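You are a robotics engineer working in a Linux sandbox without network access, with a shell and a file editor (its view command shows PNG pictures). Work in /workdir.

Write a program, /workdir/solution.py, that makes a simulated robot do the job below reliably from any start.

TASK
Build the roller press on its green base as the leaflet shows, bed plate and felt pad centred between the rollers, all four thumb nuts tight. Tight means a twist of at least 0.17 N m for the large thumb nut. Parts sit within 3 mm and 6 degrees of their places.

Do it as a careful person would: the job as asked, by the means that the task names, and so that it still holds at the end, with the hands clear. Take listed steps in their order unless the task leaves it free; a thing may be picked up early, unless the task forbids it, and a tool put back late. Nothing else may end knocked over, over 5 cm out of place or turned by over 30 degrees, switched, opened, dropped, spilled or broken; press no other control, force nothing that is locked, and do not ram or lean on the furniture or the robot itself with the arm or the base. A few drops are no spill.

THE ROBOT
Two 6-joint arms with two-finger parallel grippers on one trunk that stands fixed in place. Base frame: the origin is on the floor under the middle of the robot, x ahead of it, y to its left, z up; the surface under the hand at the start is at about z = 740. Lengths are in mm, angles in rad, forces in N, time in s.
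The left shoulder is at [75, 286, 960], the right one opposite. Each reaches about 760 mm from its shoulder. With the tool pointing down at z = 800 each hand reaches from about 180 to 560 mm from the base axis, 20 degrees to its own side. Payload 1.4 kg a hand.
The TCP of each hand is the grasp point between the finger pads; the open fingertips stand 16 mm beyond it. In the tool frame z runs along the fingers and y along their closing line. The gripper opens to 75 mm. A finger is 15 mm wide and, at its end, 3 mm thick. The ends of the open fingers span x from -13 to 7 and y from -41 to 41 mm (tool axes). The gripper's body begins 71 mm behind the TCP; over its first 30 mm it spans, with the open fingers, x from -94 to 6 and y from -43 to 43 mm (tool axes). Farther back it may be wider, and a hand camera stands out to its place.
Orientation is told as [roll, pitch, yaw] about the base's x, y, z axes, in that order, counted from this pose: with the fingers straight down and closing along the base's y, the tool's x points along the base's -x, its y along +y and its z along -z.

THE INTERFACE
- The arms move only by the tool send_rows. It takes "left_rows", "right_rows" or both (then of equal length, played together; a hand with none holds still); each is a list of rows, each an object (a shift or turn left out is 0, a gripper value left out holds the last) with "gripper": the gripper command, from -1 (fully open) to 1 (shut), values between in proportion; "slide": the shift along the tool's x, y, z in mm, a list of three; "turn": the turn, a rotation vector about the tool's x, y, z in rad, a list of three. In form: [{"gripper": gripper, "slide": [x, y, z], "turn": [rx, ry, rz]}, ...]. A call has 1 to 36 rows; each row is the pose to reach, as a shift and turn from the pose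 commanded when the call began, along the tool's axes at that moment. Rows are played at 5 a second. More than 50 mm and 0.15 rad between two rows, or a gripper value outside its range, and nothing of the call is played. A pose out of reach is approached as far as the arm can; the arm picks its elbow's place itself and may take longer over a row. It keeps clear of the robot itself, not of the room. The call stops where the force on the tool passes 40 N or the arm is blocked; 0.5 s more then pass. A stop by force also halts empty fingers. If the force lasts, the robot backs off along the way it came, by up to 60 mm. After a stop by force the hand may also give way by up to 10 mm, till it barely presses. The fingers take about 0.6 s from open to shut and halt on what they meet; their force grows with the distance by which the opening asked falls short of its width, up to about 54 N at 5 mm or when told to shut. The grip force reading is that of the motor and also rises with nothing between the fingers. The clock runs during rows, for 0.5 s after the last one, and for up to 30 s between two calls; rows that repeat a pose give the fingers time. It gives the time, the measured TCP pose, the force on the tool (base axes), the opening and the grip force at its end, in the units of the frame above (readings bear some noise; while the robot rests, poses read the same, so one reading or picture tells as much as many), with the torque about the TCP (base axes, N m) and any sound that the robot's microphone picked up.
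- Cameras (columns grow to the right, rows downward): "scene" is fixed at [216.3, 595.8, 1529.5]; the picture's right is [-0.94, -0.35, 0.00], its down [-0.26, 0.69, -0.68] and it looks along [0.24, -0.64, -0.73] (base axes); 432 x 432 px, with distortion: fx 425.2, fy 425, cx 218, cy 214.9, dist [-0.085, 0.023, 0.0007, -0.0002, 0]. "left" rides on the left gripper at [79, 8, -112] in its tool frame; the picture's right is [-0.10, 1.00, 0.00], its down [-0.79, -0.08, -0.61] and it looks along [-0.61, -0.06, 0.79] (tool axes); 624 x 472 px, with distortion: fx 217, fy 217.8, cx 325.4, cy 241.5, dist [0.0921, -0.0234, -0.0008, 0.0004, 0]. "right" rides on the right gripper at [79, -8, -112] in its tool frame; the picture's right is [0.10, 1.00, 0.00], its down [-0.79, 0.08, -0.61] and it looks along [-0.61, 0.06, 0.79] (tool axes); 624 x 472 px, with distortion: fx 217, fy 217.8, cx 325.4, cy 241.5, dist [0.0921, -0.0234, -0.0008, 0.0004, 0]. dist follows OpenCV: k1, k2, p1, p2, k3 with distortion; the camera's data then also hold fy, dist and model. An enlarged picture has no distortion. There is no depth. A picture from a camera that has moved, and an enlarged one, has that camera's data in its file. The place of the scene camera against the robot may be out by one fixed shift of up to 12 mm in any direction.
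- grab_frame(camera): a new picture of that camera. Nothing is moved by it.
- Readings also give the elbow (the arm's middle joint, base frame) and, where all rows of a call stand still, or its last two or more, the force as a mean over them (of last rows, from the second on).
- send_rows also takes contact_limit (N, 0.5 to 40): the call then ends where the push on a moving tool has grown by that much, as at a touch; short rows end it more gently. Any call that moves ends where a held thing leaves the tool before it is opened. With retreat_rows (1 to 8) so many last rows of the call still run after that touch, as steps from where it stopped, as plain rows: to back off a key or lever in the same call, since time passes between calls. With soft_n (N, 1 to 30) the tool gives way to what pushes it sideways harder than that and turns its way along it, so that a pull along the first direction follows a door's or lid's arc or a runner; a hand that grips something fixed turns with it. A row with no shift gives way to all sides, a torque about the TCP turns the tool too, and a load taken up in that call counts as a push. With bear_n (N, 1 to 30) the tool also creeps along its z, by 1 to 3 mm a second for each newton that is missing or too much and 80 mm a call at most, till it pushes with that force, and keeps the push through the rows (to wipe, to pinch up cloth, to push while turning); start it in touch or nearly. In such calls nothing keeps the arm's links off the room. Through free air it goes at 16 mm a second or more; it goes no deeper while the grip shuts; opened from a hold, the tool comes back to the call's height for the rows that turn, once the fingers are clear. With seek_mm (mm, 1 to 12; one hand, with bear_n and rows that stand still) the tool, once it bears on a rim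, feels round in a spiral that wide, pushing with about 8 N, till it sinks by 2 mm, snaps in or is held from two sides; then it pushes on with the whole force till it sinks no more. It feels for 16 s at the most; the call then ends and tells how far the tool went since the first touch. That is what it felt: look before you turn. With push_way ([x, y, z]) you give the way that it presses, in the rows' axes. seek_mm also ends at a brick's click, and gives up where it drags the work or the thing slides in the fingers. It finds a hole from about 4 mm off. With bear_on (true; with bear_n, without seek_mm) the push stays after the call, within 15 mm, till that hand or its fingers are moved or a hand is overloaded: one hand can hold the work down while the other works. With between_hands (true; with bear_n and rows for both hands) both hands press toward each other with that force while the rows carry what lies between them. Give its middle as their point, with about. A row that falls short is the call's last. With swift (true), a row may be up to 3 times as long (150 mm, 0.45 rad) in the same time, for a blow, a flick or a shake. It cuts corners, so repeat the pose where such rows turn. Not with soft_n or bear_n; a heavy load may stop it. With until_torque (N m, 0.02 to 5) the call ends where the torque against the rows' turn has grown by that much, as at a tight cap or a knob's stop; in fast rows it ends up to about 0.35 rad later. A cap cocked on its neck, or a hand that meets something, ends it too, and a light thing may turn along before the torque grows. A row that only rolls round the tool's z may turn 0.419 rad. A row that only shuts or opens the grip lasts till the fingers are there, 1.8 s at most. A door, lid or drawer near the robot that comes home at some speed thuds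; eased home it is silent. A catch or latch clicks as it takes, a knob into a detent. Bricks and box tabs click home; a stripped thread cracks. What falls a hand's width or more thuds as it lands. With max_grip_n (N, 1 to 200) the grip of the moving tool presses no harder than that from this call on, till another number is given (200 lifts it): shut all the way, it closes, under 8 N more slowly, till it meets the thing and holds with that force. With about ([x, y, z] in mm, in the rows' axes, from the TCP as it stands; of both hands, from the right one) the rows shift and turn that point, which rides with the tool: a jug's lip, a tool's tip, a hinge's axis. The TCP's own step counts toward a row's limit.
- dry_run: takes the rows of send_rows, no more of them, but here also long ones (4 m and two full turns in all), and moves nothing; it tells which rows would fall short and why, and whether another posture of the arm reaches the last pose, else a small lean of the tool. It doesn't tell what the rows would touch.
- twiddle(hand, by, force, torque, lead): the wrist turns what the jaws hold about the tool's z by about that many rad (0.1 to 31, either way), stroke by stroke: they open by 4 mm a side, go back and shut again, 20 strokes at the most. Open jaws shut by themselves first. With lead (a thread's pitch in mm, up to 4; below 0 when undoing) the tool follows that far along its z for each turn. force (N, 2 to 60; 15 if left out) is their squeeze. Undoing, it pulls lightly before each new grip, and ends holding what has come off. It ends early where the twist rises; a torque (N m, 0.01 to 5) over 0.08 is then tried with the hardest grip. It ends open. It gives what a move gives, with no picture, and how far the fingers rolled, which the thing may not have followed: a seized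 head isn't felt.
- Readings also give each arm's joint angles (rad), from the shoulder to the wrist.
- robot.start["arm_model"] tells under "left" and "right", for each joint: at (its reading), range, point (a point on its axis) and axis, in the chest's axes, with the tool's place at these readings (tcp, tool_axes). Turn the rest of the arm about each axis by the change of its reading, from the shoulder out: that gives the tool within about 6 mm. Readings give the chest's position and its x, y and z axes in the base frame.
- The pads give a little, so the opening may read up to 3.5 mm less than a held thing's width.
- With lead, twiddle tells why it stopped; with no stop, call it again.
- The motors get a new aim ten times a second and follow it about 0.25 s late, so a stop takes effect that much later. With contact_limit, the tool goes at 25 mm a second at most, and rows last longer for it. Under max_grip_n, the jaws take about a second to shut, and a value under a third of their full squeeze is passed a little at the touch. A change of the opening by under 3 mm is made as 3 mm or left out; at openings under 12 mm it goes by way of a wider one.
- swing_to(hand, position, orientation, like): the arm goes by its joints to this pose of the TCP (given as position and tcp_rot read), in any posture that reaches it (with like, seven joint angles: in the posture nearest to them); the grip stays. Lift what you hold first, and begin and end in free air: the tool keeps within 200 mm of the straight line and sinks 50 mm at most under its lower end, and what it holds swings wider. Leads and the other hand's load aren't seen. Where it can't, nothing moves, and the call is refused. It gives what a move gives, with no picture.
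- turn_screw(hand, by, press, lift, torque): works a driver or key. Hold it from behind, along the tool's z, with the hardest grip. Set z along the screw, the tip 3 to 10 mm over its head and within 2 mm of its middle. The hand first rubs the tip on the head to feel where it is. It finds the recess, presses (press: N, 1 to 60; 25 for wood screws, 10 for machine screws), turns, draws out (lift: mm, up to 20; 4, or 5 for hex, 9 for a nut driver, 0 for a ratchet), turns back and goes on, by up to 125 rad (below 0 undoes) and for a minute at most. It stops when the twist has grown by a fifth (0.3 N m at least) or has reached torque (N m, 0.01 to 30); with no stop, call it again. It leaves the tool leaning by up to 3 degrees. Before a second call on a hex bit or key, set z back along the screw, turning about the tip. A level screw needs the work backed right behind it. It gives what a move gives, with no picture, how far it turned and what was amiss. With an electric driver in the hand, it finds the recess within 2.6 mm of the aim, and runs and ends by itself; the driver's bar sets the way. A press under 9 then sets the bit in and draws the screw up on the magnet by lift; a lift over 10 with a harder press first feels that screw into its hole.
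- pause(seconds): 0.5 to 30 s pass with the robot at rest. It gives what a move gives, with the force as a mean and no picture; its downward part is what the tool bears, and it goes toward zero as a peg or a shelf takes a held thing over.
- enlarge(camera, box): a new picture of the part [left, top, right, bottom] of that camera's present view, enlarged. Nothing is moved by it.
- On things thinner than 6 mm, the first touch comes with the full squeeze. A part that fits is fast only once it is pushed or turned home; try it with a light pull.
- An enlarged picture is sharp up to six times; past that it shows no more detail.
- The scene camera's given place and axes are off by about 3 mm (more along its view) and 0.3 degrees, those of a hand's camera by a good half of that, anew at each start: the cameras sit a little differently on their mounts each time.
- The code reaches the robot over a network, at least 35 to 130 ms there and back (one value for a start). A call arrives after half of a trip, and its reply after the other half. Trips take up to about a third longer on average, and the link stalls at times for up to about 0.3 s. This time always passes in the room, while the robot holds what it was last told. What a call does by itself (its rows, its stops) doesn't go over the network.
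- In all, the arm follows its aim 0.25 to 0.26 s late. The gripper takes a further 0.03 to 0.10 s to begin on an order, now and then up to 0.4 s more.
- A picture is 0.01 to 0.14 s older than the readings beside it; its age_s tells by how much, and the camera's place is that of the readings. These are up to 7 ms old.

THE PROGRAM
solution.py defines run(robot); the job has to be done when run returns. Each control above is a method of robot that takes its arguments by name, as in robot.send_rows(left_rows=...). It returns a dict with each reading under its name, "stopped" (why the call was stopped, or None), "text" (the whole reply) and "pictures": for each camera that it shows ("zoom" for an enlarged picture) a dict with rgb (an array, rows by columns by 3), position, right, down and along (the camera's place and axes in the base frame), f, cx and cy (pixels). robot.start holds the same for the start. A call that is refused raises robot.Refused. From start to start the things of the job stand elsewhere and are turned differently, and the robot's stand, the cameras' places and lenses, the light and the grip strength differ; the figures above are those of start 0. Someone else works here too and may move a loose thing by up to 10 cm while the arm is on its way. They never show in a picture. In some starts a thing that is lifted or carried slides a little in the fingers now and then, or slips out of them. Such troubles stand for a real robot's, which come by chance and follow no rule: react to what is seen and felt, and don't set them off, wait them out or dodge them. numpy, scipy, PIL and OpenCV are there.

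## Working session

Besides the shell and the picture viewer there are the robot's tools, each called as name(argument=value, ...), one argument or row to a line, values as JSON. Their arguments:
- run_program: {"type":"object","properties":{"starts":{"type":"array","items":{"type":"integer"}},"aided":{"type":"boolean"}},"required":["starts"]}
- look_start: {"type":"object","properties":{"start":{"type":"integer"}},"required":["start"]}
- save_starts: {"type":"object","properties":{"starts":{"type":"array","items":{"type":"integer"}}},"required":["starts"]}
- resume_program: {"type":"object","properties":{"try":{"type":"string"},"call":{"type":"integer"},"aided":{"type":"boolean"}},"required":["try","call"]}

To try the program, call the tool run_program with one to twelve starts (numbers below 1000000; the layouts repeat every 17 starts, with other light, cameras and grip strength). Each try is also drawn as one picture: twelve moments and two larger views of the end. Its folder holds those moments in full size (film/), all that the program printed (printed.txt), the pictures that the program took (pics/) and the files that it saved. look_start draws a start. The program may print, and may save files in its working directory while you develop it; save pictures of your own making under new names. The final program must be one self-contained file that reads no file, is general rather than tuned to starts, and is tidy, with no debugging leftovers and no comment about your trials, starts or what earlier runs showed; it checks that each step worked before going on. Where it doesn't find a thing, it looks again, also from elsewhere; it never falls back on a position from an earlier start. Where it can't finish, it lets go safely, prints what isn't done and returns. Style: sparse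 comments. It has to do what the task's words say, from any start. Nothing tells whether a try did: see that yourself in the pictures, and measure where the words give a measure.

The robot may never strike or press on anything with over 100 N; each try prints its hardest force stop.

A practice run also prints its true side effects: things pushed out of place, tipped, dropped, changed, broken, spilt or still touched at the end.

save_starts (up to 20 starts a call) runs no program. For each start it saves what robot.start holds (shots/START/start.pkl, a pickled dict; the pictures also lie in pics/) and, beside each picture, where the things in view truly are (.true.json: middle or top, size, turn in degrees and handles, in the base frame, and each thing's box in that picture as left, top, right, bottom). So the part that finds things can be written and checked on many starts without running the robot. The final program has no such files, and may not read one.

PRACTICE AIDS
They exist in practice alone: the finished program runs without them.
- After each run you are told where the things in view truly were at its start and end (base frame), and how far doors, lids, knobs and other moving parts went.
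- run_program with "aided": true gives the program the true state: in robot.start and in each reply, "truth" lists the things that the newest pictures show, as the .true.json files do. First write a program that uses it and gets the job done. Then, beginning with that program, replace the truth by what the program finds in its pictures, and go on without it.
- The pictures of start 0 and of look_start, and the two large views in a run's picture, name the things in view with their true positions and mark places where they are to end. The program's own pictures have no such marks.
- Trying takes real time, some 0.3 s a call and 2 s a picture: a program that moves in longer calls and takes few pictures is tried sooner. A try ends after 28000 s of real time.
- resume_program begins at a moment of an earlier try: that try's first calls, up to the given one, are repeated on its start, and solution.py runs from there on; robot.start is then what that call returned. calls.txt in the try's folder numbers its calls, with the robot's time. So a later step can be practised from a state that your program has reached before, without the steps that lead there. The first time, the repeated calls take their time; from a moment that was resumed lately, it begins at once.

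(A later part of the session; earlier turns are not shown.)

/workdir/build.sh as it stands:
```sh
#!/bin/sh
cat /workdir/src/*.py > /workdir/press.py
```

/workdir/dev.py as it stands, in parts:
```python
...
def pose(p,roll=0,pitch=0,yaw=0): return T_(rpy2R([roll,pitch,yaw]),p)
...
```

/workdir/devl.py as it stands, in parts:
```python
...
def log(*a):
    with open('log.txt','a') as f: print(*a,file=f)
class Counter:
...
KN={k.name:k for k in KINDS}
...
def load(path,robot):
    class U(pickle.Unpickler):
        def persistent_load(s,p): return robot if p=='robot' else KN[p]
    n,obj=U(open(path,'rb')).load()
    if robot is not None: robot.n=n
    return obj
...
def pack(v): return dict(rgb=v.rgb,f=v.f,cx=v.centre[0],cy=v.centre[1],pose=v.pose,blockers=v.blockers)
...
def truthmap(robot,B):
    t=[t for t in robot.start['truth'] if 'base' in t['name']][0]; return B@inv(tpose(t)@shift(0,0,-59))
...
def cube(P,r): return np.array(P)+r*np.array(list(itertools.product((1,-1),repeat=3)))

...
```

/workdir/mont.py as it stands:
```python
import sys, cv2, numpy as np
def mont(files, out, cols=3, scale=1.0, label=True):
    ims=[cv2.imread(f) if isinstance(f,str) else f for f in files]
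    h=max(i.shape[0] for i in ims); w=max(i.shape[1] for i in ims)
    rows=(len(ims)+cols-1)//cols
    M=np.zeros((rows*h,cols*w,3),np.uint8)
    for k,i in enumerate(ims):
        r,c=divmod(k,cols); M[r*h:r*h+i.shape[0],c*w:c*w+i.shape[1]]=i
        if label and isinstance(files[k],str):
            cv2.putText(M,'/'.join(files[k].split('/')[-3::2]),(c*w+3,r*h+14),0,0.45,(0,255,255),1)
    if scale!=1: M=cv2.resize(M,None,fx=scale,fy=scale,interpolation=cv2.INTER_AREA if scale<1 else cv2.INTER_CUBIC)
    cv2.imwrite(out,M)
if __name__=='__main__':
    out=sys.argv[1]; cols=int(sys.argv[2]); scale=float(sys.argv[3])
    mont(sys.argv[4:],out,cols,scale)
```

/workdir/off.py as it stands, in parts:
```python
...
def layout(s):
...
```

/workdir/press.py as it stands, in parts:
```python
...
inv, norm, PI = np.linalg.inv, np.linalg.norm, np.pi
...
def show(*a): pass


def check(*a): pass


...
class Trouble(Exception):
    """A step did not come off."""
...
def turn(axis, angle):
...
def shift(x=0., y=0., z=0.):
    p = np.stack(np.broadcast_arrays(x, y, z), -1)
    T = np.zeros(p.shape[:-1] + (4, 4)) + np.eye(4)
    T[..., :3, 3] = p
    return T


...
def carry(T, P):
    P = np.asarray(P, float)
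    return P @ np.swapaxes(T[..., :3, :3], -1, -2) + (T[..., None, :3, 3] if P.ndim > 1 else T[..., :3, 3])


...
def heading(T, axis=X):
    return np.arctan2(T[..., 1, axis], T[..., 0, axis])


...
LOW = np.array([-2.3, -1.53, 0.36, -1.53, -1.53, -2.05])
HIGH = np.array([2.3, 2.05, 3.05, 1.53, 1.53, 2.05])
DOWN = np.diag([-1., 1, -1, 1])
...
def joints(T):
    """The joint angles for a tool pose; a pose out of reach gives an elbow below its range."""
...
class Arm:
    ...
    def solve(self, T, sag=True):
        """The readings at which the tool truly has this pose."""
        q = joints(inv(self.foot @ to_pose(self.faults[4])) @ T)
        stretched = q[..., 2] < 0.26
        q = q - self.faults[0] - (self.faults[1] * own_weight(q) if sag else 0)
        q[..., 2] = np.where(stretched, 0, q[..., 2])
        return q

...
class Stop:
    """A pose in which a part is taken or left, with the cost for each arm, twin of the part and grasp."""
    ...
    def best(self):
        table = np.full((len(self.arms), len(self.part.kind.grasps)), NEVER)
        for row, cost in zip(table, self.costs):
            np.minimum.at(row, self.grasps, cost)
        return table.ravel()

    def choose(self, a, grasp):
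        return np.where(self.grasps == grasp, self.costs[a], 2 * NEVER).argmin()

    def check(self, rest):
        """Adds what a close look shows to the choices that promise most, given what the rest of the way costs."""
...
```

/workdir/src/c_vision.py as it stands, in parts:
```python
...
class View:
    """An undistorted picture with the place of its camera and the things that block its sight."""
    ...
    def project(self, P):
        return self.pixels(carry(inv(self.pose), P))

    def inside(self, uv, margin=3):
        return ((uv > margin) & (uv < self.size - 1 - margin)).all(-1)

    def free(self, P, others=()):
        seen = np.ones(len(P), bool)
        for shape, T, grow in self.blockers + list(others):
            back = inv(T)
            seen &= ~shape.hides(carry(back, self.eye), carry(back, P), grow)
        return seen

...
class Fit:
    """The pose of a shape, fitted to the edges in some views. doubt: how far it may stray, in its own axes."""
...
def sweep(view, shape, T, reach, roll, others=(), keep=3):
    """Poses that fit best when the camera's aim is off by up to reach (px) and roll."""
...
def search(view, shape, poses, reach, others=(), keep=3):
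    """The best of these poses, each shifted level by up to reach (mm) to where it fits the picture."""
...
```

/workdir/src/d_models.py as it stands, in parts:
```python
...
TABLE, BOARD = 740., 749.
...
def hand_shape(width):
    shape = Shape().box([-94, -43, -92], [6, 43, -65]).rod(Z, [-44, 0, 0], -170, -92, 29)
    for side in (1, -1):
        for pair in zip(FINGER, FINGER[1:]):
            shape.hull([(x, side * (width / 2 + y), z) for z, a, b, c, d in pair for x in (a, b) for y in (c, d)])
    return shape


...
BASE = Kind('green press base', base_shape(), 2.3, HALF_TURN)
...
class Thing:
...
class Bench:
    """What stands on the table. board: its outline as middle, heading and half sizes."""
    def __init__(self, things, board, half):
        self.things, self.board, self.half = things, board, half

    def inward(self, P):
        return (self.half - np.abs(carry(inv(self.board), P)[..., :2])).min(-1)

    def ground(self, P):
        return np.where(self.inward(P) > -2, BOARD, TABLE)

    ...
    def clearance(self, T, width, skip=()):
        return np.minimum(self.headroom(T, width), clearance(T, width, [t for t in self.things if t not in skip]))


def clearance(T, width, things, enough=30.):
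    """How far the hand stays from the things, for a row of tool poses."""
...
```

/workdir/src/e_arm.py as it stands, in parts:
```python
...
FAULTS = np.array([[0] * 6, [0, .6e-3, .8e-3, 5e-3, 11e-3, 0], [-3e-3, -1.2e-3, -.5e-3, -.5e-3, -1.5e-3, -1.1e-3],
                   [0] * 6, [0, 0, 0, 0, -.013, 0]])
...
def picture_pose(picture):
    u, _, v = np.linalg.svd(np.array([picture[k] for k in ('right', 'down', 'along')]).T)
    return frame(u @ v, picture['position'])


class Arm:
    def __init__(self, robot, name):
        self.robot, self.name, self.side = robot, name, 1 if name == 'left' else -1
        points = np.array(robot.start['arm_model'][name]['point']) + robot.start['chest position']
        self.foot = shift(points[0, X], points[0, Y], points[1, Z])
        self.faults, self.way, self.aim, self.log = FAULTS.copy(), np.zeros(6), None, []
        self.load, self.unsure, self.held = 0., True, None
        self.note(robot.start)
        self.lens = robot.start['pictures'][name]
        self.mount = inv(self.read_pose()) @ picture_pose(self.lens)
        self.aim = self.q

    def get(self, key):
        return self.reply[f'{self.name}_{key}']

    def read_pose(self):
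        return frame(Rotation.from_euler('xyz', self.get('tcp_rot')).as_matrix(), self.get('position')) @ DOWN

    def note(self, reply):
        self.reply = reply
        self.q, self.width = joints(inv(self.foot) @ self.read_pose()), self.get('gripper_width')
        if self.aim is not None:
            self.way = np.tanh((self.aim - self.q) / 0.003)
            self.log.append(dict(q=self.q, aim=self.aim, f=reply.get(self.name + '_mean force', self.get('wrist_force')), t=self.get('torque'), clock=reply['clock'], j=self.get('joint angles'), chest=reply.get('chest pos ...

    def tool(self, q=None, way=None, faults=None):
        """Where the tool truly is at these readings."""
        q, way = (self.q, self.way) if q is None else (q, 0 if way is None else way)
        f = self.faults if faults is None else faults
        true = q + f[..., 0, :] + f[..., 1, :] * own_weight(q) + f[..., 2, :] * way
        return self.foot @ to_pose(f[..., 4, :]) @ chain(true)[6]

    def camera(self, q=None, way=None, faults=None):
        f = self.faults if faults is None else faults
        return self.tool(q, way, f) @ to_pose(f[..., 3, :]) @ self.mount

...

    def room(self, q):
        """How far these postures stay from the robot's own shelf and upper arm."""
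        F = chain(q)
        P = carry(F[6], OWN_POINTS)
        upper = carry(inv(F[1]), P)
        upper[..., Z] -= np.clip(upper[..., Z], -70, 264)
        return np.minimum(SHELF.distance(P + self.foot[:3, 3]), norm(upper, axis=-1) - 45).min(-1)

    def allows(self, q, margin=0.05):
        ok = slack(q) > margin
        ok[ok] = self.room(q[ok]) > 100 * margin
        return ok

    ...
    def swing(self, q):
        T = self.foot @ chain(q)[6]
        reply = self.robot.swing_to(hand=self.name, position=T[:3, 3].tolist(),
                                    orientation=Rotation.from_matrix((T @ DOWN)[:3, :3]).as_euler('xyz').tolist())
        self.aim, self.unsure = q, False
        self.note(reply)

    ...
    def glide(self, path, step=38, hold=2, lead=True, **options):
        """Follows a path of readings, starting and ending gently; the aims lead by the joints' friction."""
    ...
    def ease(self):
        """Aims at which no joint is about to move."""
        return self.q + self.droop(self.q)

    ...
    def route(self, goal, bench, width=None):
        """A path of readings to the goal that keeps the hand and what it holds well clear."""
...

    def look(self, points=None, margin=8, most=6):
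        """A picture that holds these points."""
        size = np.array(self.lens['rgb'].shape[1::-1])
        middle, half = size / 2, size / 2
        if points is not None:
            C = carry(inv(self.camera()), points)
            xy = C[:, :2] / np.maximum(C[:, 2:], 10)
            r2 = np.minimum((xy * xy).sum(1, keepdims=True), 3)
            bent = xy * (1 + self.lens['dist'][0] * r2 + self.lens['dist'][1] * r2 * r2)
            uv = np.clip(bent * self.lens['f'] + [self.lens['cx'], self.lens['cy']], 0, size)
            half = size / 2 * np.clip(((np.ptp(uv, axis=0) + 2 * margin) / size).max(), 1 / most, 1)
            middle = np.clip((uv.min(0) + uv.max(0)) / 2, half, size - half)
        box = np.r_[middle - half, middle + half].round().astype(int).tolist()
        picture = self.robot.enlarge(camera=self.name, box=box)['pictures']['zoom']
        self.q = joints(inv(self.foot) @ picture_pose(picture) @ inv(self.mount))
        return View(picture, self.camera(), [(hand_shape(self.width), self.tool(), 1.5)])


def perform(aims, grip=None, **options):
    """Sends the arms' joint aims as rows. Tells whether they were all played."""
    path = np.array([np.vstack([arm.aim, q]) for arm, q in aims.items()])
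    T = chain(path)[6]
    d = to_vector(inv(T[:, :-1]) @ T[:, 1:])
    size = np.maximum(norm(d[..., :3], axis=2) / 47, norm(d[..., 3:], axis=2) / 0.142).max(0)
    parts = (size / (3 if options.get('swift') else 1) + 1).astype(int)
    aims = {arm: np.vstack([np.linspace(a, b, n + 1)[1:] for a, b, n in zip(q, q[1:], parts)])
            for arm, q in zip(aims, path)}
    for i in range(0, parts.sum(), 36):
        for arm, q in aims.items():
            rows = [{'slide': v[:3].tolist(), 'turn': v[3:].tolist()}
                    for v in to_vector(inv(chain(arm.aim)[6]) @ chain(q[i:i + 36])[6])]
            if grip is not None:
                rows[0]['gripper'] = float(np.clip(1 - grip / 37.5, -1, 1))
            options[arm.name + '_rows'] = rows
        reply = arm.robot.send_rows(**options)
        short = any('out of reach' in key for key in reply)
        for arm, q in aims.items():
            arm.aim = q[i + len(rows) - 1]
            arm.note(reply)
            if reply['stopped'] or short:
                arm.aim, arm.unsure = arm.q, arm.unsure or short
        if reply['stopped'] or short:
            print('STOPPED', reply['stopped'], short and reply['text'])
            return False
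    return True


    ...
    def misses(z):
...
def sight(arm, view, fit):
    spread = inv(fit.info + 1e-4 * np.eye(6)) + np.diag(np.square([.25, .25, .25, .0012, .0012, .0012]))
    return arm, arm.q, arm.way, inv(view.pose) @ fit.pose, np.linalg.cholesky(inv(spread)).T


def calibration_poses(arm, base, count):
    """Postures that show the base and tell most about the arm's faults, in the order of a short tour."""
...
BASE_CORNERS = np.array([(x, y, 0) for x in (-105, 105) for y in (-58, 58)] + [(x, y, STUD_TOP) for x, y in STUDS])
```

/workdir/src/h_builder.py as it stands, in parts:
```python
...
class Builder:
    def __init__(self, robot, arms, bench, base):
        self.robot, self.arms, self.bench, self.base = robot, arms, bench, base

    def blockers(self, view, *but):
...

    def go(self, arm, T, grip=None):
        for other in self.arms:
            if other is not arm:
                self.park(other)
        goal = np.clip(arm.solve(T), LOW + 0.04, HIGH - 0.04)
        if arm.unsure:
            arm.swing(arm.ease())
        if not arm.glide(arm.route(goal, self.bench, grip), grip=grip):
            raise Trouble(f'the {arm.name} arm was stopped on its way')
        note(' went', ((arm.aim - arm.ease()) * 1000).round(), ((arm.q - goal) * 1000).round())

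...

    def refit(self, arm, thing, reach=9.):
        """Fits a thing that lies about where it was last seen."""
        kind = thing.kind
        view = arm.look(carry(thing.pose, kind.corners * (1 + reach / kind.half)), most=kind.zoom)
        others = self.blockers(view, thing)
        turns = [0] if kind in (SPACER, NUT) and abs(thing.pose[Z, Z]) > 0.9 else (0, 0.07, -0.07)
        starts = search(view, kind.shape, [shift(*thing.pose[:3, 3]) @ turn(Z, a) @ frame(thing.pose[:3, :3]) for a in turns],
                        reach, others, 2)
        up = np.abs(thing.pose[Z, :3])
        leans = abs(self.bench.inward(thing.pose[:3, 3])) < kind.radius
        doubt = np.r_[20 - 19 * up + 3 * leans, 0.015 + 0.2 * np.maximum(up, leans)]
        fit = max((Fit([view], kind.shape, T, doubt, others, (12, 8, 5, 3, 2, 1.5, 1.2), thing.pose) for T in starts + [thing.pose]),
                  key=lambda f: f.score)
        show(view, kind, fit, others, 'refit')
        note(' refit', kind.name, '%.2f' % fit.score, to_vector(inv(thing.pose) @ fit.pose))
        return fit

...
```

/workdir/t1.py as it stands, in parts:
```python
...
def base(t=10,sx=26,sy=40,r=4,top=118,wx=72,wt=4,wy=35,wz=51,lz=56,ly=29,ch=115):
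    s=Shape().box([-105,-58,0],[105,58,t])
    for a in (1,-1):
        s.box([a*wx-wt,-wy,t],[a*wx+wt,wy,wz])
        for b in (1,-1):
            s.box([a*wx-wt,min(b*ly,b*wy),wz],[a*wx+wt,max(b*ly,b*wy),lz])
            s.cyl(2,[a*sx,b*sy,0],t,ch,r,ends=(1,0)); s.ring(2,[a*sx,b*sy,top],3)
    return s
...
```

```bash
cd /workdir; ./lg | grep -v "^right\|^chest\|elbow\|^left_[pjwtg]\|^truth\| step\| align" | tail -n +10 | sed 's/, (\[39.*//' | cut -c1-300
```

```text
 entered -2.5141615855356605 [1.699 0.398 15.886 0.01 0.003 -0.052]
in 161.3 [-2.7 0.2 16.1] [0. 23. 1. 1. 1. -0.] -1.56 22.3 [0.07, 0.0, -0.02] [([349.0, 57.0, 874.0], -17.0, 1)
turn 164.8 [-1.3 0.5 5.7] [-4. 7. -16. 16. 17. 22.] -0.44 22.3 [0.22, -0.05, 0.04] [([349.0, 56.0, 863.0], -85.0, 0)
turn 169.7 [-0.3 -0.4 5.3] [-2. -20. 12. -10. 11. 21.] 1.62 22.3 [-0.19, -0.32, 0.04] [([349.0, 56.0, 863.0], 149.0, 0)
turn 177.6 [-1.8 0.8 5.1] [-7. -23. 11. -7. 10. 26.] 1.61 22.9 [-0.25, -0.29, 0.03] [([349.0, 56.0, 862.0], -44.0, 0)
turn 187.7 [-1.9 0.8 5.2] [-6. -20. 11. -9. 11. 13.] 1.63 22.3 [0.05, -0.03, 0.06] [([349.0, 56.0, 861.0], 121.0, 0)
turn 196.5 [-1.3 0.8 3.4] [-6. -26. 15. -10. 8. 19.] 1.62 22.6 [-0.19, -0.35, 0.05] [([349.0, 56.0, 861.0], -72.0, 0)
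turn 206.5 [-1.9 0.9 2.7] [-6. -26. 14. -10. 12. 25.] 1.62 22.6 [-0.28, -0.3, 0.06] [([349.0, 56.0, 860.0], 92.0, 0)
turn 216.6 [-2.4 1.7 2.6] [-6. -22. 10. -6. 16. 21.] 1.62 22.6 [-0.16, -0.32, 0.05] [([349.0, 56.0, 859.0], -100.0, 0)
turn 225.1 [-1.7 1.1 1.7] [-6. -29. 21. -15. 12. 31.] 1.61 22.6 [-0.32, -0.31, 0.05] [([349.0, 56.0, 859.0], 65.0, 0)
turn 233.1 [-2.2 1.3 1.] [-8. -24. 13. -9. 10. 25.] 1.62 22.6 [-0.14, -0.33, 0.05] [([349.0, 56.0, 858.0], -128.0, 0)
turn 242.7 [-1.8 1.1 1.2] [-5. -24. 16. -11. 14. 27.] 1.61 22.6 [-0.17, -0.27, 0.05] [([349.0, 56.0, 857.0], 38.0, 0)
turn 253.2 [-2.5 1.7 -0.6] [-7. -23. 10. -5. 16. 19.] 1.62 22.3 [-0.1, -0.2, 0.06] [([349.0, 56.0, 857.0], -153.0, 0)
turn 262.9 [-1.8 1. -0.9] [-6. -26. 16. -11. 13. 25.] 1.62 22.9 [-0.24, -0.36, 0.05] [([349.0, 56.0, 856.0], 13.0, 0)
turn 269.2 [-1.4 -0.5 -1.4] [0. 0. 2. 2. 0. 0.] -1.10 22.6 [-0.26, -0.06, -0.27] [([349.0, 56.0, 856.0], -11.0, 0)
stopped in row 4 (left hand): the torque grew by the amount asked; the commanded pose is now the measured one None ['stopped', 'text', 'clock', 'chest position', 'chest axes', 'truth', 'pictures']
turn 276.0 [-0.6 -0.5 -1.3] [0. 0. 2. 2. 0. 0.] -1.49 22.6 [0.01, -0.03, -0.31] [([349.0, 56.0, 856.0], -18.0, 0)
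stopped in row 3 (left hand): the torque grew by the amount asked; the commanded pose is now the measured one None ['stopped', 'text', 'clock', 'chest position', 'chest axes', 'truth', 'pictures']
turn 285.4 [0.5 -0.7 0.1] [-5. -35. 40. -13. 1. 173.] 1.47 22.3 [0.02, -0.09, 0.5] [([349.0, 56.0, 856.0], -21.0, 0)
None None ['stopped', 'text', 'clock', 'chest position', 'chest axes', 'truth', 'pictures']
turn 293.0 [0.6 -0.8 0.3] [-6. -36. 42. -15. -1. 171.] 1.47 22.3 [-0.04, -0.08, 0.52] [([349.0, 56.0, 856.0], -21.0, 0)
None None ['stopped', 'text', 'clock', 'chest position', 'chest axes', 'truth', 'pictures']
```

```bash
cd /workdir; cat > s5.py <<'E'
from off import *
for s in range(17):
    arms,bench=layout(s); o=[]
    B=[t for t in bench.things if t.kind is BASE][0]
    for p in bench.things:
        if p.kind is BASE: continue
        st=Stop(arms,bench,p,p.pose); risks=np.tile(p.kind.risks,2)
        while True:
            c=st.best()+risks; a,g=divmod(c.argmin(),len(p.kind.grasps)); i=st.choose(a,g)
            if c.min()>=NEVER or st.openings[i]: break
            st.check(risks)
        r=min(norm(p.pose[:2,3]-x.foot[:2,3]) for x in arms)
        if c.min()>4: o.append('%s(%.0f,%.0f,%.0f y%.0f r%.0f) %s'%(p.kind.name.split()[0 if p.kind in(BLACK,BRASS,RED,DRIVE,PLAIN) else -1],*p.pose[:3,3],np.degrees(heading(p.pose)),r,'NEVER' if c.min()>=NEVER else '%.1f w%.0f e%.2f'%(c.min(),st.widths[i],arms[a].solve(st.tools[i])[2])))
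    print(s,B.pose[:2,3],len(bench.things),'; '.join(o))
E
python3 s5.py
```

```text
0 [555. -10.] 19 plate(620,-275,761 y-90 r560) NEVER
1 [505.  40.] 19 
2 [555.  40.] 19 plate(620,-225,761 y-90 r565) NEVER
3 [516. 145.] 19 
4 [466.  87.] 19 
5 [455.  90.] 19 spacer(404,-328,747 y-180 r345) NEVER
6 [455. 140.] 19 red(590,-6,745 y-69 r606) NEVER; spacer(272,-280,747 y-174 r213) NEVER
7 [505. 190.] 19 
8 [455.  40.] 19 red(585,-124,745 y90 r554) 4.0 w72 e1.26
9 [455. 140.] 19 black(218,246,747 y-60 r167) NEVER
10 [505.  90.] 19 red(600,24,754 y73 r606) 4.6 w14 e0.77; spacer(383,-331,747 y10 r325) NEVER
11 [455.  90.] 19 black(218,135,747 y-119 r228) NEVER
12 [555.  90.] 19 red(665,67,754 y165 r648) NEVER; plate(620,-175,761 y-90 r574) NEVER
13 [492. 133.] 19 red(647,-38,745 y-96 r643) NEVER
14 [555. 140.] 19 red(698,-46,745 y-93 r687) NEVER; plate(620,-125,761 y-90 r587) NEVER
15 [508. 107.] 19 red(630,55,751 y74 r621) NEVER
16 [555.  40.] 19 plate(620,-225,761 y-90 r565) NEVER
```

```bash
cd /workdir; ls shots/0 shots/0/pics; python3 mont.py tmp/m.png 6 0.6 $(for s in $(seq 0 16); do ls shots/$s/pics/*scene.png; done); cat s1.py | head -30
```

```text
shots/0:
pics
start.pkl

shots/0/pics:
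000_left.json
000_left.png
000_left.true.json
000_right.json
000_right.png
000_right.true.json
000_scene.json
000_scene.png
000_scene.true.json
from devl import *
from mont import mont
def ortho(v,T,o,u,w,ur,wr,sc=4,gam=.55,gain=1):
    U,W=np.meshgrid(np.arange(ur[0],ur[1],1/sc),np.arange(wr[0],wr[1],1/sc)); P=carry(T,(np.array(o)+U[...,None]*np.array(u)+W[...,None]*np.array(w)).reshape(-1,3))
    uv=v.project(P).reshape(U.shape+(2,)).astype(np.float32)
    im=cv2.remap(v.rgb[...,::-1].copy(),uv,None,cv2.INTER_CUBIC); im=(255*np.minimum(1,gain*im/255.)**gam).astype(np.uint8)
    for a in range(int(np.ceil(ur[0]/5))*5,ur[1],5):
        x=int((a-ur[0])*sc); im[::4,x]=(0,255,255) if a%10 else (0,0,255)
        if a%10==0: cv2.putText(im,str(a),(x+1,10),0,.35,(0,255,0))
    for a in range(int(np.ceil(wr[0]/5))*5,wr[1],5):
        y=int((a-wr[0])*sc); im[y,::4]=(0,255,255) if a%10 else (0,0,255)
        if a%10==0: cv2.putText(im,str(a),(1,y-1),0,.35,(0,255,0))
    return im
out,B,faults=pickle.load(open('runs/013_start8/data.pkl','rb'))
def fit(i):
    n,T,d=out[i]; v=unpack(d); k=KN[n]
    f=max((Fit([v],k.shape,U,[8,8,8,.05,.05,.1]) for U in sweep(v,k.shape,T,.12*v.f,.06)),key=lambda f:f.score); print(i,n,'%.2f'%f.score,to_vector(inv(T)@f.pose)); return v,f.pose
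if __name__=='__main__':
    ims=[]
    v,T=fit(0); ims.append(ortho(v,T,[0,0,10],[1,0,0],[0,1,0],(-45,45),(-20,20),10,1))
    v,T=fit(5); s=np.sign(carry(inv(T),v.eye)[1]); ims.append(ortho(v,T,[0,7*s,0],[1,0,0],[0,0,-1],(-45,45),(-22,18),10,.6,2))
    v,T=fit(2); s=np.sign(carry(inv(T),v.eye)[1]); ims.append(ortho(v,T,[0,7*s,0],[1,0,0],[0,0,-1],(-45,45),(-22,18),10,.6,1.5))
    v,T=fit(20); ims.append(ortho(v,T,[0,0,5],[1,0,0],[0,1,0],(-45,45),(-20,20),10,1))
    v,T=fit(16); ims.append(ortho(v,T,[0,0,7],[1,0,0],[0,1,0],(-45,45),(-20,20),10,1))
    v,T=fit(35 if 0 else 4); ims.append(ortho(v,T,[0,0,16],[1,0,0],[0,1,0],(-45,45),(-20,20),10,.6,2))
    mont(ims,'tmp/a.png',2)
```

View /workdir/tmp/m.png

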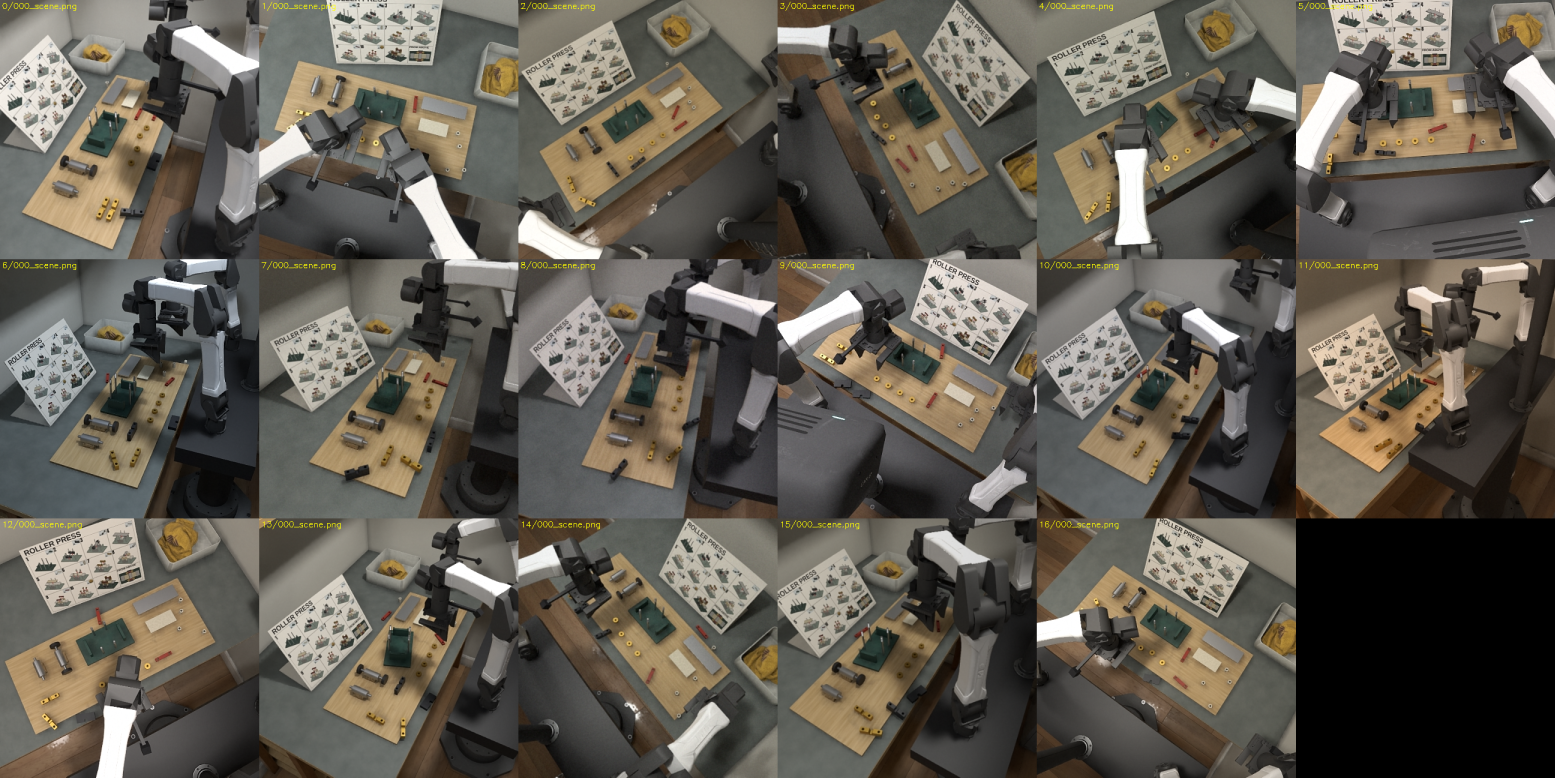

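```bash
cd /workdir; python3 - <<'E'
s=open('src/e_arm.py').read()
i=s.index("    def look(self"); j=s.index("def perform(")
s=s[:i]+'''    def look(self, points=None, margin=8, most=6):
        picture = enlarged(self.robot, self.name, self.camera(), points, margin, most)
        self.q = joints(inv(self.foot) @ picture_pose(picture) @ inv(self.mount))
        return View(picture, self.camera(), [(hand_shape(self.width), self.tool(), 1.5)])

    def vantages(self, point, bench, distance, slant=0.7):
        """Postures in which the camera has a free sight of a point, the nearest and steepest first."""
        rng, n = np.random.default_rng(0), 6000
        spot = turn(Y, rng.uniform(-.35, .35, n)) @ turn(X, rng.uniform(.4, .55, n))
        lean = rng.uniform(0, slant, n)
        eye = (shift(*point) @ turn(Z, rng.uniform(-PI, PI, n)) @ turn(Y, lean) @ shift(0, 0, distance * rng.uniform(.9, 1.1, n))
               @ turn(X, PI) @ turn(Z, rng.uniform(-PI, PI, n)))
        T = eye @ inv(spot) @ inv(self.mount)
        q = self.solve(T)
        good = np.flatnonzero(self.allows(q, 0.15) & (T[:, Z, Z] < -0.4) & (q[:, 2] > 1))
        good = good[np.argsort(2 * lean[good] + np.abs(q[good] - self.q).max(1))][:200]
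        return q[good[bench.clearance(T[good], 75) > 28]]


'''+s[j:]
s=s.replace('''class Arm:
''','''def enlarged(robot, camera, pose, points=None, margin=8, most=6):
    """A picture that holds these points."""
    lens = robot.start['pictures'][camera]
    size = np.array(lens['rgb'].shape[1::-1])
    middle, half = size / 2, size / 2
    if points is not None:
        C = carry(inv(pose), points)
        xy = C[:, :2] / np.maximum(C[:, 2:], 10)
        r2 = np.minimum((xy * xy).sum(1, keepdims=True), 3)
        bent = xy * (1 + lens['dist'][0] * r2 + lens['dist'][1] * r2 * r2)
        uv = np.clip(bent * lens['f'] + [lens['cx'], lens['cy']], 0, size)
        half = size / 2 * np.clip(((np.ptp(uv, axis=0) + 2 * margin) / size).max(), 1 / most, 1)
        middle = np.clip((uv.min(0) + uv.max(0)) / 2, half, size - half)
    return robot.enlarge(camera=camera, box=np.r_[middle - half, middle + half].round().astype(int).tolist())['pictures']['zoom']


def scene_view(robot, points=None):
    picture = enlarged(robot, 'scene', picture_pose(robot.start['pictures']['scene']), points)
    return View(picture, picture_pose(picture))


class Arm:
''',1)
s=s.replace('''        self.lens = robot.start['pictures'][name]
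        self.mount = inv(self.read_pose()) @ picture_pose(self.lens)''','''        self.mount = inv(self.read_pose()) @ picture_pose(robot.start['pictures'][name])''')
import re
s=re.sub(r"\n            self.log.append\(dict.*","",s).replace("self.faults, self.way, self.aim, self.log = FAULTS.copy(), np.zeros(6), None, []","self.faults, self.way, self.aim = FAULTS.copy(), np.zeros(6), None")
open('src/e_arm.py','w').write(s)

s=open('src/c_vision.py').read()
s=s.replace('''    def free(self, P''','''    def colours(self, P):
        """The picture's colours at a grid of points; not a number where these are out of sight."""
        flat = P.reshape(-1, 3)
        uv = self.project(flat).astype(np.float32)
        seen = self.inside(uv, 1) & (self.rgb.max(2) > 0)[tuple(np.clip(uv.round().astype(int), 0, self.size - 1).T[::-1])]
        seen[seen] = self.free(flat[seen])
        rgb = cv2.remap(self.rgb.astype(np.float32), uv.reshape(P.shape[:2] + (2,)), None, cv2.INTER_LINEAR)
        return np.where(seen.reshape(P.shape[:2] + (1,)), rgb, np.nan)

    def free(self, P''')
open('src/c_vision.py','w').write(s)

s=open('src/d_models.py').read()
s=s.replace("self.things, self.board, self.half = things, board, half","self.things, self.board, self.half, self.clutter = things, board, half, 0")
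s=s.replace("return np.where(self.inward(P) > -2, BOARD, TABLE)","return np.where(self.inward(P) > -2, BOARD, TABLE) + self.clutter")
open('src/d_models.py','w').write(s)
E
cat > src/g_finding.py <<'E'
# ---------------------------------------------------------------- finding things

def grid(z, step):
    """Points all over the part of the table that the arms can reach."""
    x, y = np.meshgrid(np.arange(170, 760, step), np.arange(-560, 700, step), indexing='ij')
    return np.stack([x, y, np.full(x.shape, z)], -1).astype(float)


def box_corners(middle, half):
    return np.asarray(middle) + np.array(list(itertools.product((1, -1), repeat=3))) * half


def spot_base(look):
    """Finds the base by its green; look gives a view that holds some points."""
    P = grid(BOARD + 20, 5)
    rgb = look(None).colours(P) + 8
    green = np.log(rgb[..., 1] / rgb[..., 0])
    green = np.nan_to_num(np.clip(green - np.nanpercentile(green, 75) - 0.15, 0, 0.3))
    middle = P.reshape(-1, 3)[cv2.GaussianBlur(green, (0, 0), 9).argmax()]
    view = look(box_corners(middle + [0, 0, 30], [150, 150, 60]))
    poses = shift(middle[X], middle[Y], BOARD) @ turn(Z, np.arange(30) * PI / 30)
    fits = [Fit([view], BASE.shape, T, [30, 30, 15, .05, .05, .2]) for T in search(view, BASE.shape, poses, 50, keep=5)]
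    fit = max(fits, key=lambda f: f.score, default=None)
    if fit and fit.score > 0.5:
        show(view, BASE, fit, (), 'spot')
        return shift(*fit.pose[:2, 3], BOARD) @ turn(Z, heading(fit.pose))


E
python3 - <<'E'
s=open('/workdir/src/h_builder.py').read()
s=s.replace('''    def __init__(self, robot, arms, bench, base):
        self.robot, self.arms, self.bench, self.base = robot, arms, bench, base
''','''    def __init__(self, robot):
        self.robot, self.arms = robot, [Arm(robot, name) for name in ('left', 'right')]
        self.base = Thing(BASE, shift(500, 50, BOARD) @ turn(Z, PI / 2))
        self.bench = Bench([self.base], self.base.pose, np.array([900., 900]))
        self.bench.clutter = 90

    def find_base(self):
        pose = spot_base(lambda points: scene_view(self.robot, points))
        for arm, y in itertools.product(self.arms, (0, 150, -150)):
            if pose is None:
                for q in arm.vantages([480, y + 80 * arm.side, BOARD], self.bench, 380)[:1]:
                    self.travel(arm, q)
                    pose = spot_base(arm.look)
        if pose is None:
            raise Trouble('the base is nowhere to be seen')
        self.base.pose = pose

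    def calibrate(self):
        """Learns the faults of the arms from sights of the base."""
        sights = []
        for arm in self.arms:
            seen = 0
            for q in calibration_poses(arm, self.base.pose, 14):
                self.travel(arm, q, hold=3)
                view = arm.look(carry(self.base.pose, BASE_CORNERS), margin=40 if seen < 2 else 12)
                reach, roll, keep = ((0.22, 0.2, 6), (0.15, 0.2, 6), (0.15, 0.04, 3), (0.07, 0.04, 3))[min(seen, 3)]
                fit = max((Fit([view], BASE.shape, T) for T in sweep(view, BASE.shape, self.base.pose, reach * view.f, roll, keep=keep)),
                          key=lambda f: f.score, default=None)
                if fit and fit.score > 0.62:
                    sights.append(sight(arm, view, fit))
                    self.base.pose, misses = calibrate(self.arms, self.base.pose, sights)
                    seen += 1
                note(' calib', arm.name, fit and '%.2f' % fit.score)
                if seen == 9:
                    break
            if seen < 6:
                raise Trouble(f'the {arm.name} camera does not make out the base')
        note(' misses', misses.round(1))
''')
i=s.index("    def go(self"); j=s.index("    def refit(")
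s=s[:i]+'''    def travel(self, arm, goal, grip=None, **options):
        for other in self.arms:
            if other is not arm and np.abs(other.q - other.parked()).max() > 0.15:
                self.drive(other, other.parked(), hold=0)
        self.drive(arm, goal, grip, **options)

    def drive(self, arm, goal, grip=None, **options):
        if arm.unsure:
            arm.swing(arm.ease())
        if not arm.glide(arm.route(goal, self.bench, grip), grip=grip, **options):
            raise Trouble(f'the {arm.name} arm was stopped on its way')

    def go(self, arm, T, grip=None):
        self.travel(arm, np.clip(arm.solve(T), LOW + 0.04, HIGH - 0.04), grip)

'''+s[j:]
open('/workdir/src/h_builder.py','w').write(s)
s=open('/workdir/src/e_arm.py').read()
s=s.replace('''    def room(self, q):''','''    def parked(self):
        return self.solve(shift(270, 440 * self.side, 1010) @ turn(Z, 0.5 * self.side) @ turn(Y, -0.3) @ DOWN)

    def room(self, q):''')
open('/workdir/src/e_arm.py','w').write(s)
E
./build.sh; cat > solution.py <<'E'
import sys; sys.path.insert(0,'/workdir')
from devl import *
def run(robot):
    robot=Counter(robot); b=Builder(robot)
    for a in b.arms: a.swing(a.parked())
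    sc=robot.grab_frame(camera='scene'); truth=list(robot.truth)+list(robot.start['truth']); scene=pack(scene_view(robot))
    b.find_base(); log('base',b.base.pose[:3,3],heading(b.base.pose))
    b.calibrate(); log('base',b.base.pose[:3,3],heading(b.base.pose),b.arms[1].reply['clock'])
    M=truthmap(robot,b.base.pose)
    if M[0,0]<0: b.base.pose=b.base.pose@turn(Z,PI); M=truthmap(robot,b.base.pose)
    x0,y0=b.base.pose[:2,3]; out=[]; done={}
    for a in b.arms[::-1]:
        for p in [(x0+60,y0+100*a.side),(x0-130,y0+100*a.side),(x0-130,y0+320*a.side),(x0+40,y0+320*a.side)]:
            qs=a.vantages([*p,BOARD],b.bench,370); log(p,len(qs))
            if not len(qs): continue
            b.travel(a,qs[0]); v=a.look(); robot.grab_frame(camera=a.name); zs=[]; truth+=robot.truth
            for t in robot.truth:
                c=carry(M,t['centre']); key=(t['name'],round(c[0]/9),round(c[1]/9))
                if t['name'] in KN and 'base' not in t['name'] and norm(c[:2]-p)<190 and done.get(key,0)<2:
                    done[key]=done.get(key,0)+1; z=a.look(cube(c,KN[t['name']].radius+12),most=5); zs.append((t,pack(z)))
            out.append((a.name,p,pack(v),zs))
    pickle.dump((M,b.base.pose,[a.faults for a in b.arms],truth,scene,out),open('data.pkl','wb')); log('end',a.reply['clock'])
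E
python3 - <<'E'
from devl import *
import time
for s in range(17):
    st=pickle.load(open(f'shots/{s}/start.pkl','rb')); p=st['pictures']['scene']
    K=np.array([[p['f'],0,p['cx']],[0,p['f'],p['cy']],[0,0,1]]); p=dict(p,rgb=cv2.undistort(p['rgb'],K,np.array(p['dist'])))
    v=View(p,picture_pose(p)); press.show=lambda *a:0; t=time.time(); B=spot_base(lambda P:v); print(s,None if B is None else (B[:2,3].round(),round(np.degrees(heading(B)))),'%.1f'%(time.time()-t),end=' | ')
E
```

```text
0 (array([556., -12.]), 90) 0.3 | 1 (array([502.,  43.]), 90) 0.3 | 2 (array([556.,  35.]), 90) 0.2 | 3 (array([516., 148.]), 90) 0.2 | 4 None 0.2 | 5 (array([456.,  97.]), 91) 0.3 | 6 None 0.2 | 7 None 0.2 | 8 (array([462.,  33.]), 90) 0.2 | 9 (array([456., 139.]), 90) 0.2 | 10 None 0.2 | 11 None 0.2 | 12 (array([558.,  91.]), 90) 0.2 | 13 None 0.2 | 14 (array([564., 137.]), 90) 0.2 | 15 (array([513., 109.]), 99) 0.2 | 16 (array([553.,  44.]), 90) 0.2 | 
```

run_program(
  starts=[6],
  aided=true,
)

```text
start 6: the program ran to its end; ended at 122 s after 98 calls; force stops 0; side effects: none; picture: runs/032_start6/film.png
truly, at the start (base frame, mm): green press base middle [455.0, 140.0, 808.0], turned -90.0 degrees; black saddle middle [217.0, 198.0, 747.0], turned 92.0 degrees; brass saddle middle [295.0, 430.0, 759.0], turned -90.0 degrees; red bar middle [302.0, -67.0, 754.0], turned -104.0 degrees; black saddle middle [347.0, 320.0, 765.0], turned -90.0 degrees; brass saddle middle [358.0, 467.0, 759.0], turned 127.0 degrees; red bar middle [590.0, -6.0, 745.0], turned -69.0 degrees; drive roller middle [470.0, 326.0, 773.0], turned -90.0 degrees; press bed plate middle [520.0, -125.0, 761.0], turned -90.0 degrees; hard felt pad middle [428.0,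 -100.0, 759.0], turned -90.0 degrees; plain steel roller middle [470.0, 419.0, 773.0], turned -90.0 degrees; white spacer middle [272.0, -280.0, 747.0], turned -174.0 degrees; white spacer middle [378.0, -188.0, 761.0], turned -152.0 degrees; white spacer middle [316.0, -207.0, 761.0], turned 6.0 degrees; white spacer middle [341.0, -112.0, 761.0], turned -124.0 degrees; large thumb nut middle [305.0, 227.0, 756.0], turned -90.0 degrees
truly, at the end (base frame, mm): green press base middle [455.0, 140.0, 808.0], turned -90.0 degrees; black saddle middle [217.0, 198.0, 747.0], turned 92.0 degrees; brass saddle middle [295.0, 430.0, 759.0], turned -90.0 degrees; red bar middle [302.0, -67.0, 754.0], turned -104.0 degrees; black saddle middle [347.0, 320.0, 765.0], turned -90.0 degrees; brass saddle middle [358.0, 467.0, 759.0], turned 127.0 degrees; red bar middle [590.0, -6.0, 745.0], turned -69.0 degrees; drive roller middle [470.0, 326.0, 773.0], turned -90.0 degrees; press bed plate middle [520.0, -125.0, 761.0], turned -90.0 degrees; hard felt pad middle [428.0, -100.0, 759.0], turned -90.0 degrees; plain steel roller middle [470.0, 419.0, 773.0], turned -90.0 degrees; white spacer middle [272.0, -280.0, 747.0], turned -174.0 degrees; white spacer middle [378.0, -188.0, 761.0], turned -152.0 degrees; white spacer middle [316.0, -207.0, 761.0], turned 6.0 degrees; white spacer middle [341.0, -112.0, 761.0], turned -124.0 degrees; large thumb nut middle [305.0, 227.0, 756.0], turned -90.0 degrees
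```

```bash
cd /workdir; ./lg | tr '\n' '|' | sed 's/ calib [a-z]*//g'
```

```text
base [479.733 146.265 749.] 1.5264933526391329| 0.65| 0.85| 0.82| 0.77| 0.83| 0.83| 0.79| 0.77| 0.87| 0.67| 0.83| 0.89| 0.89| 0.85| 0.83| 0.87| 0.79| 0.74| misses [5.9 1.3 1.5 1.8 1.9 1.7 1.8 3.4 1.8 6.2 2.2 1.7 1.7 1.7 2.1 3. 1.9 1.8]|base [437.005 139.196 749.] 1.5706588732282332 92.9|(np.float64(497.0054230006335), np.float64(39.19563156567102)) 197|(np.float64(307.0054230006335), np.float64(39.19563156567102)) 200|(np.float64(307.0054230006335), np.float64(-180.80436843432898)) 200|(np.float64(477.0054230006335), np.float64(-180.80436843432898)) 200|(np.float64(497.0054230006335), np.float64(239.19563156567102)) 200|(np.float64(307.0054230006335), np.float64(239.19563156567102)) 200|(np.float64(307.0054230006335), np.float64(459.195631565671)) 200|(np.float64(477.0054230006335), np.float64(459.195631565671)) 200|end 121.6|
```

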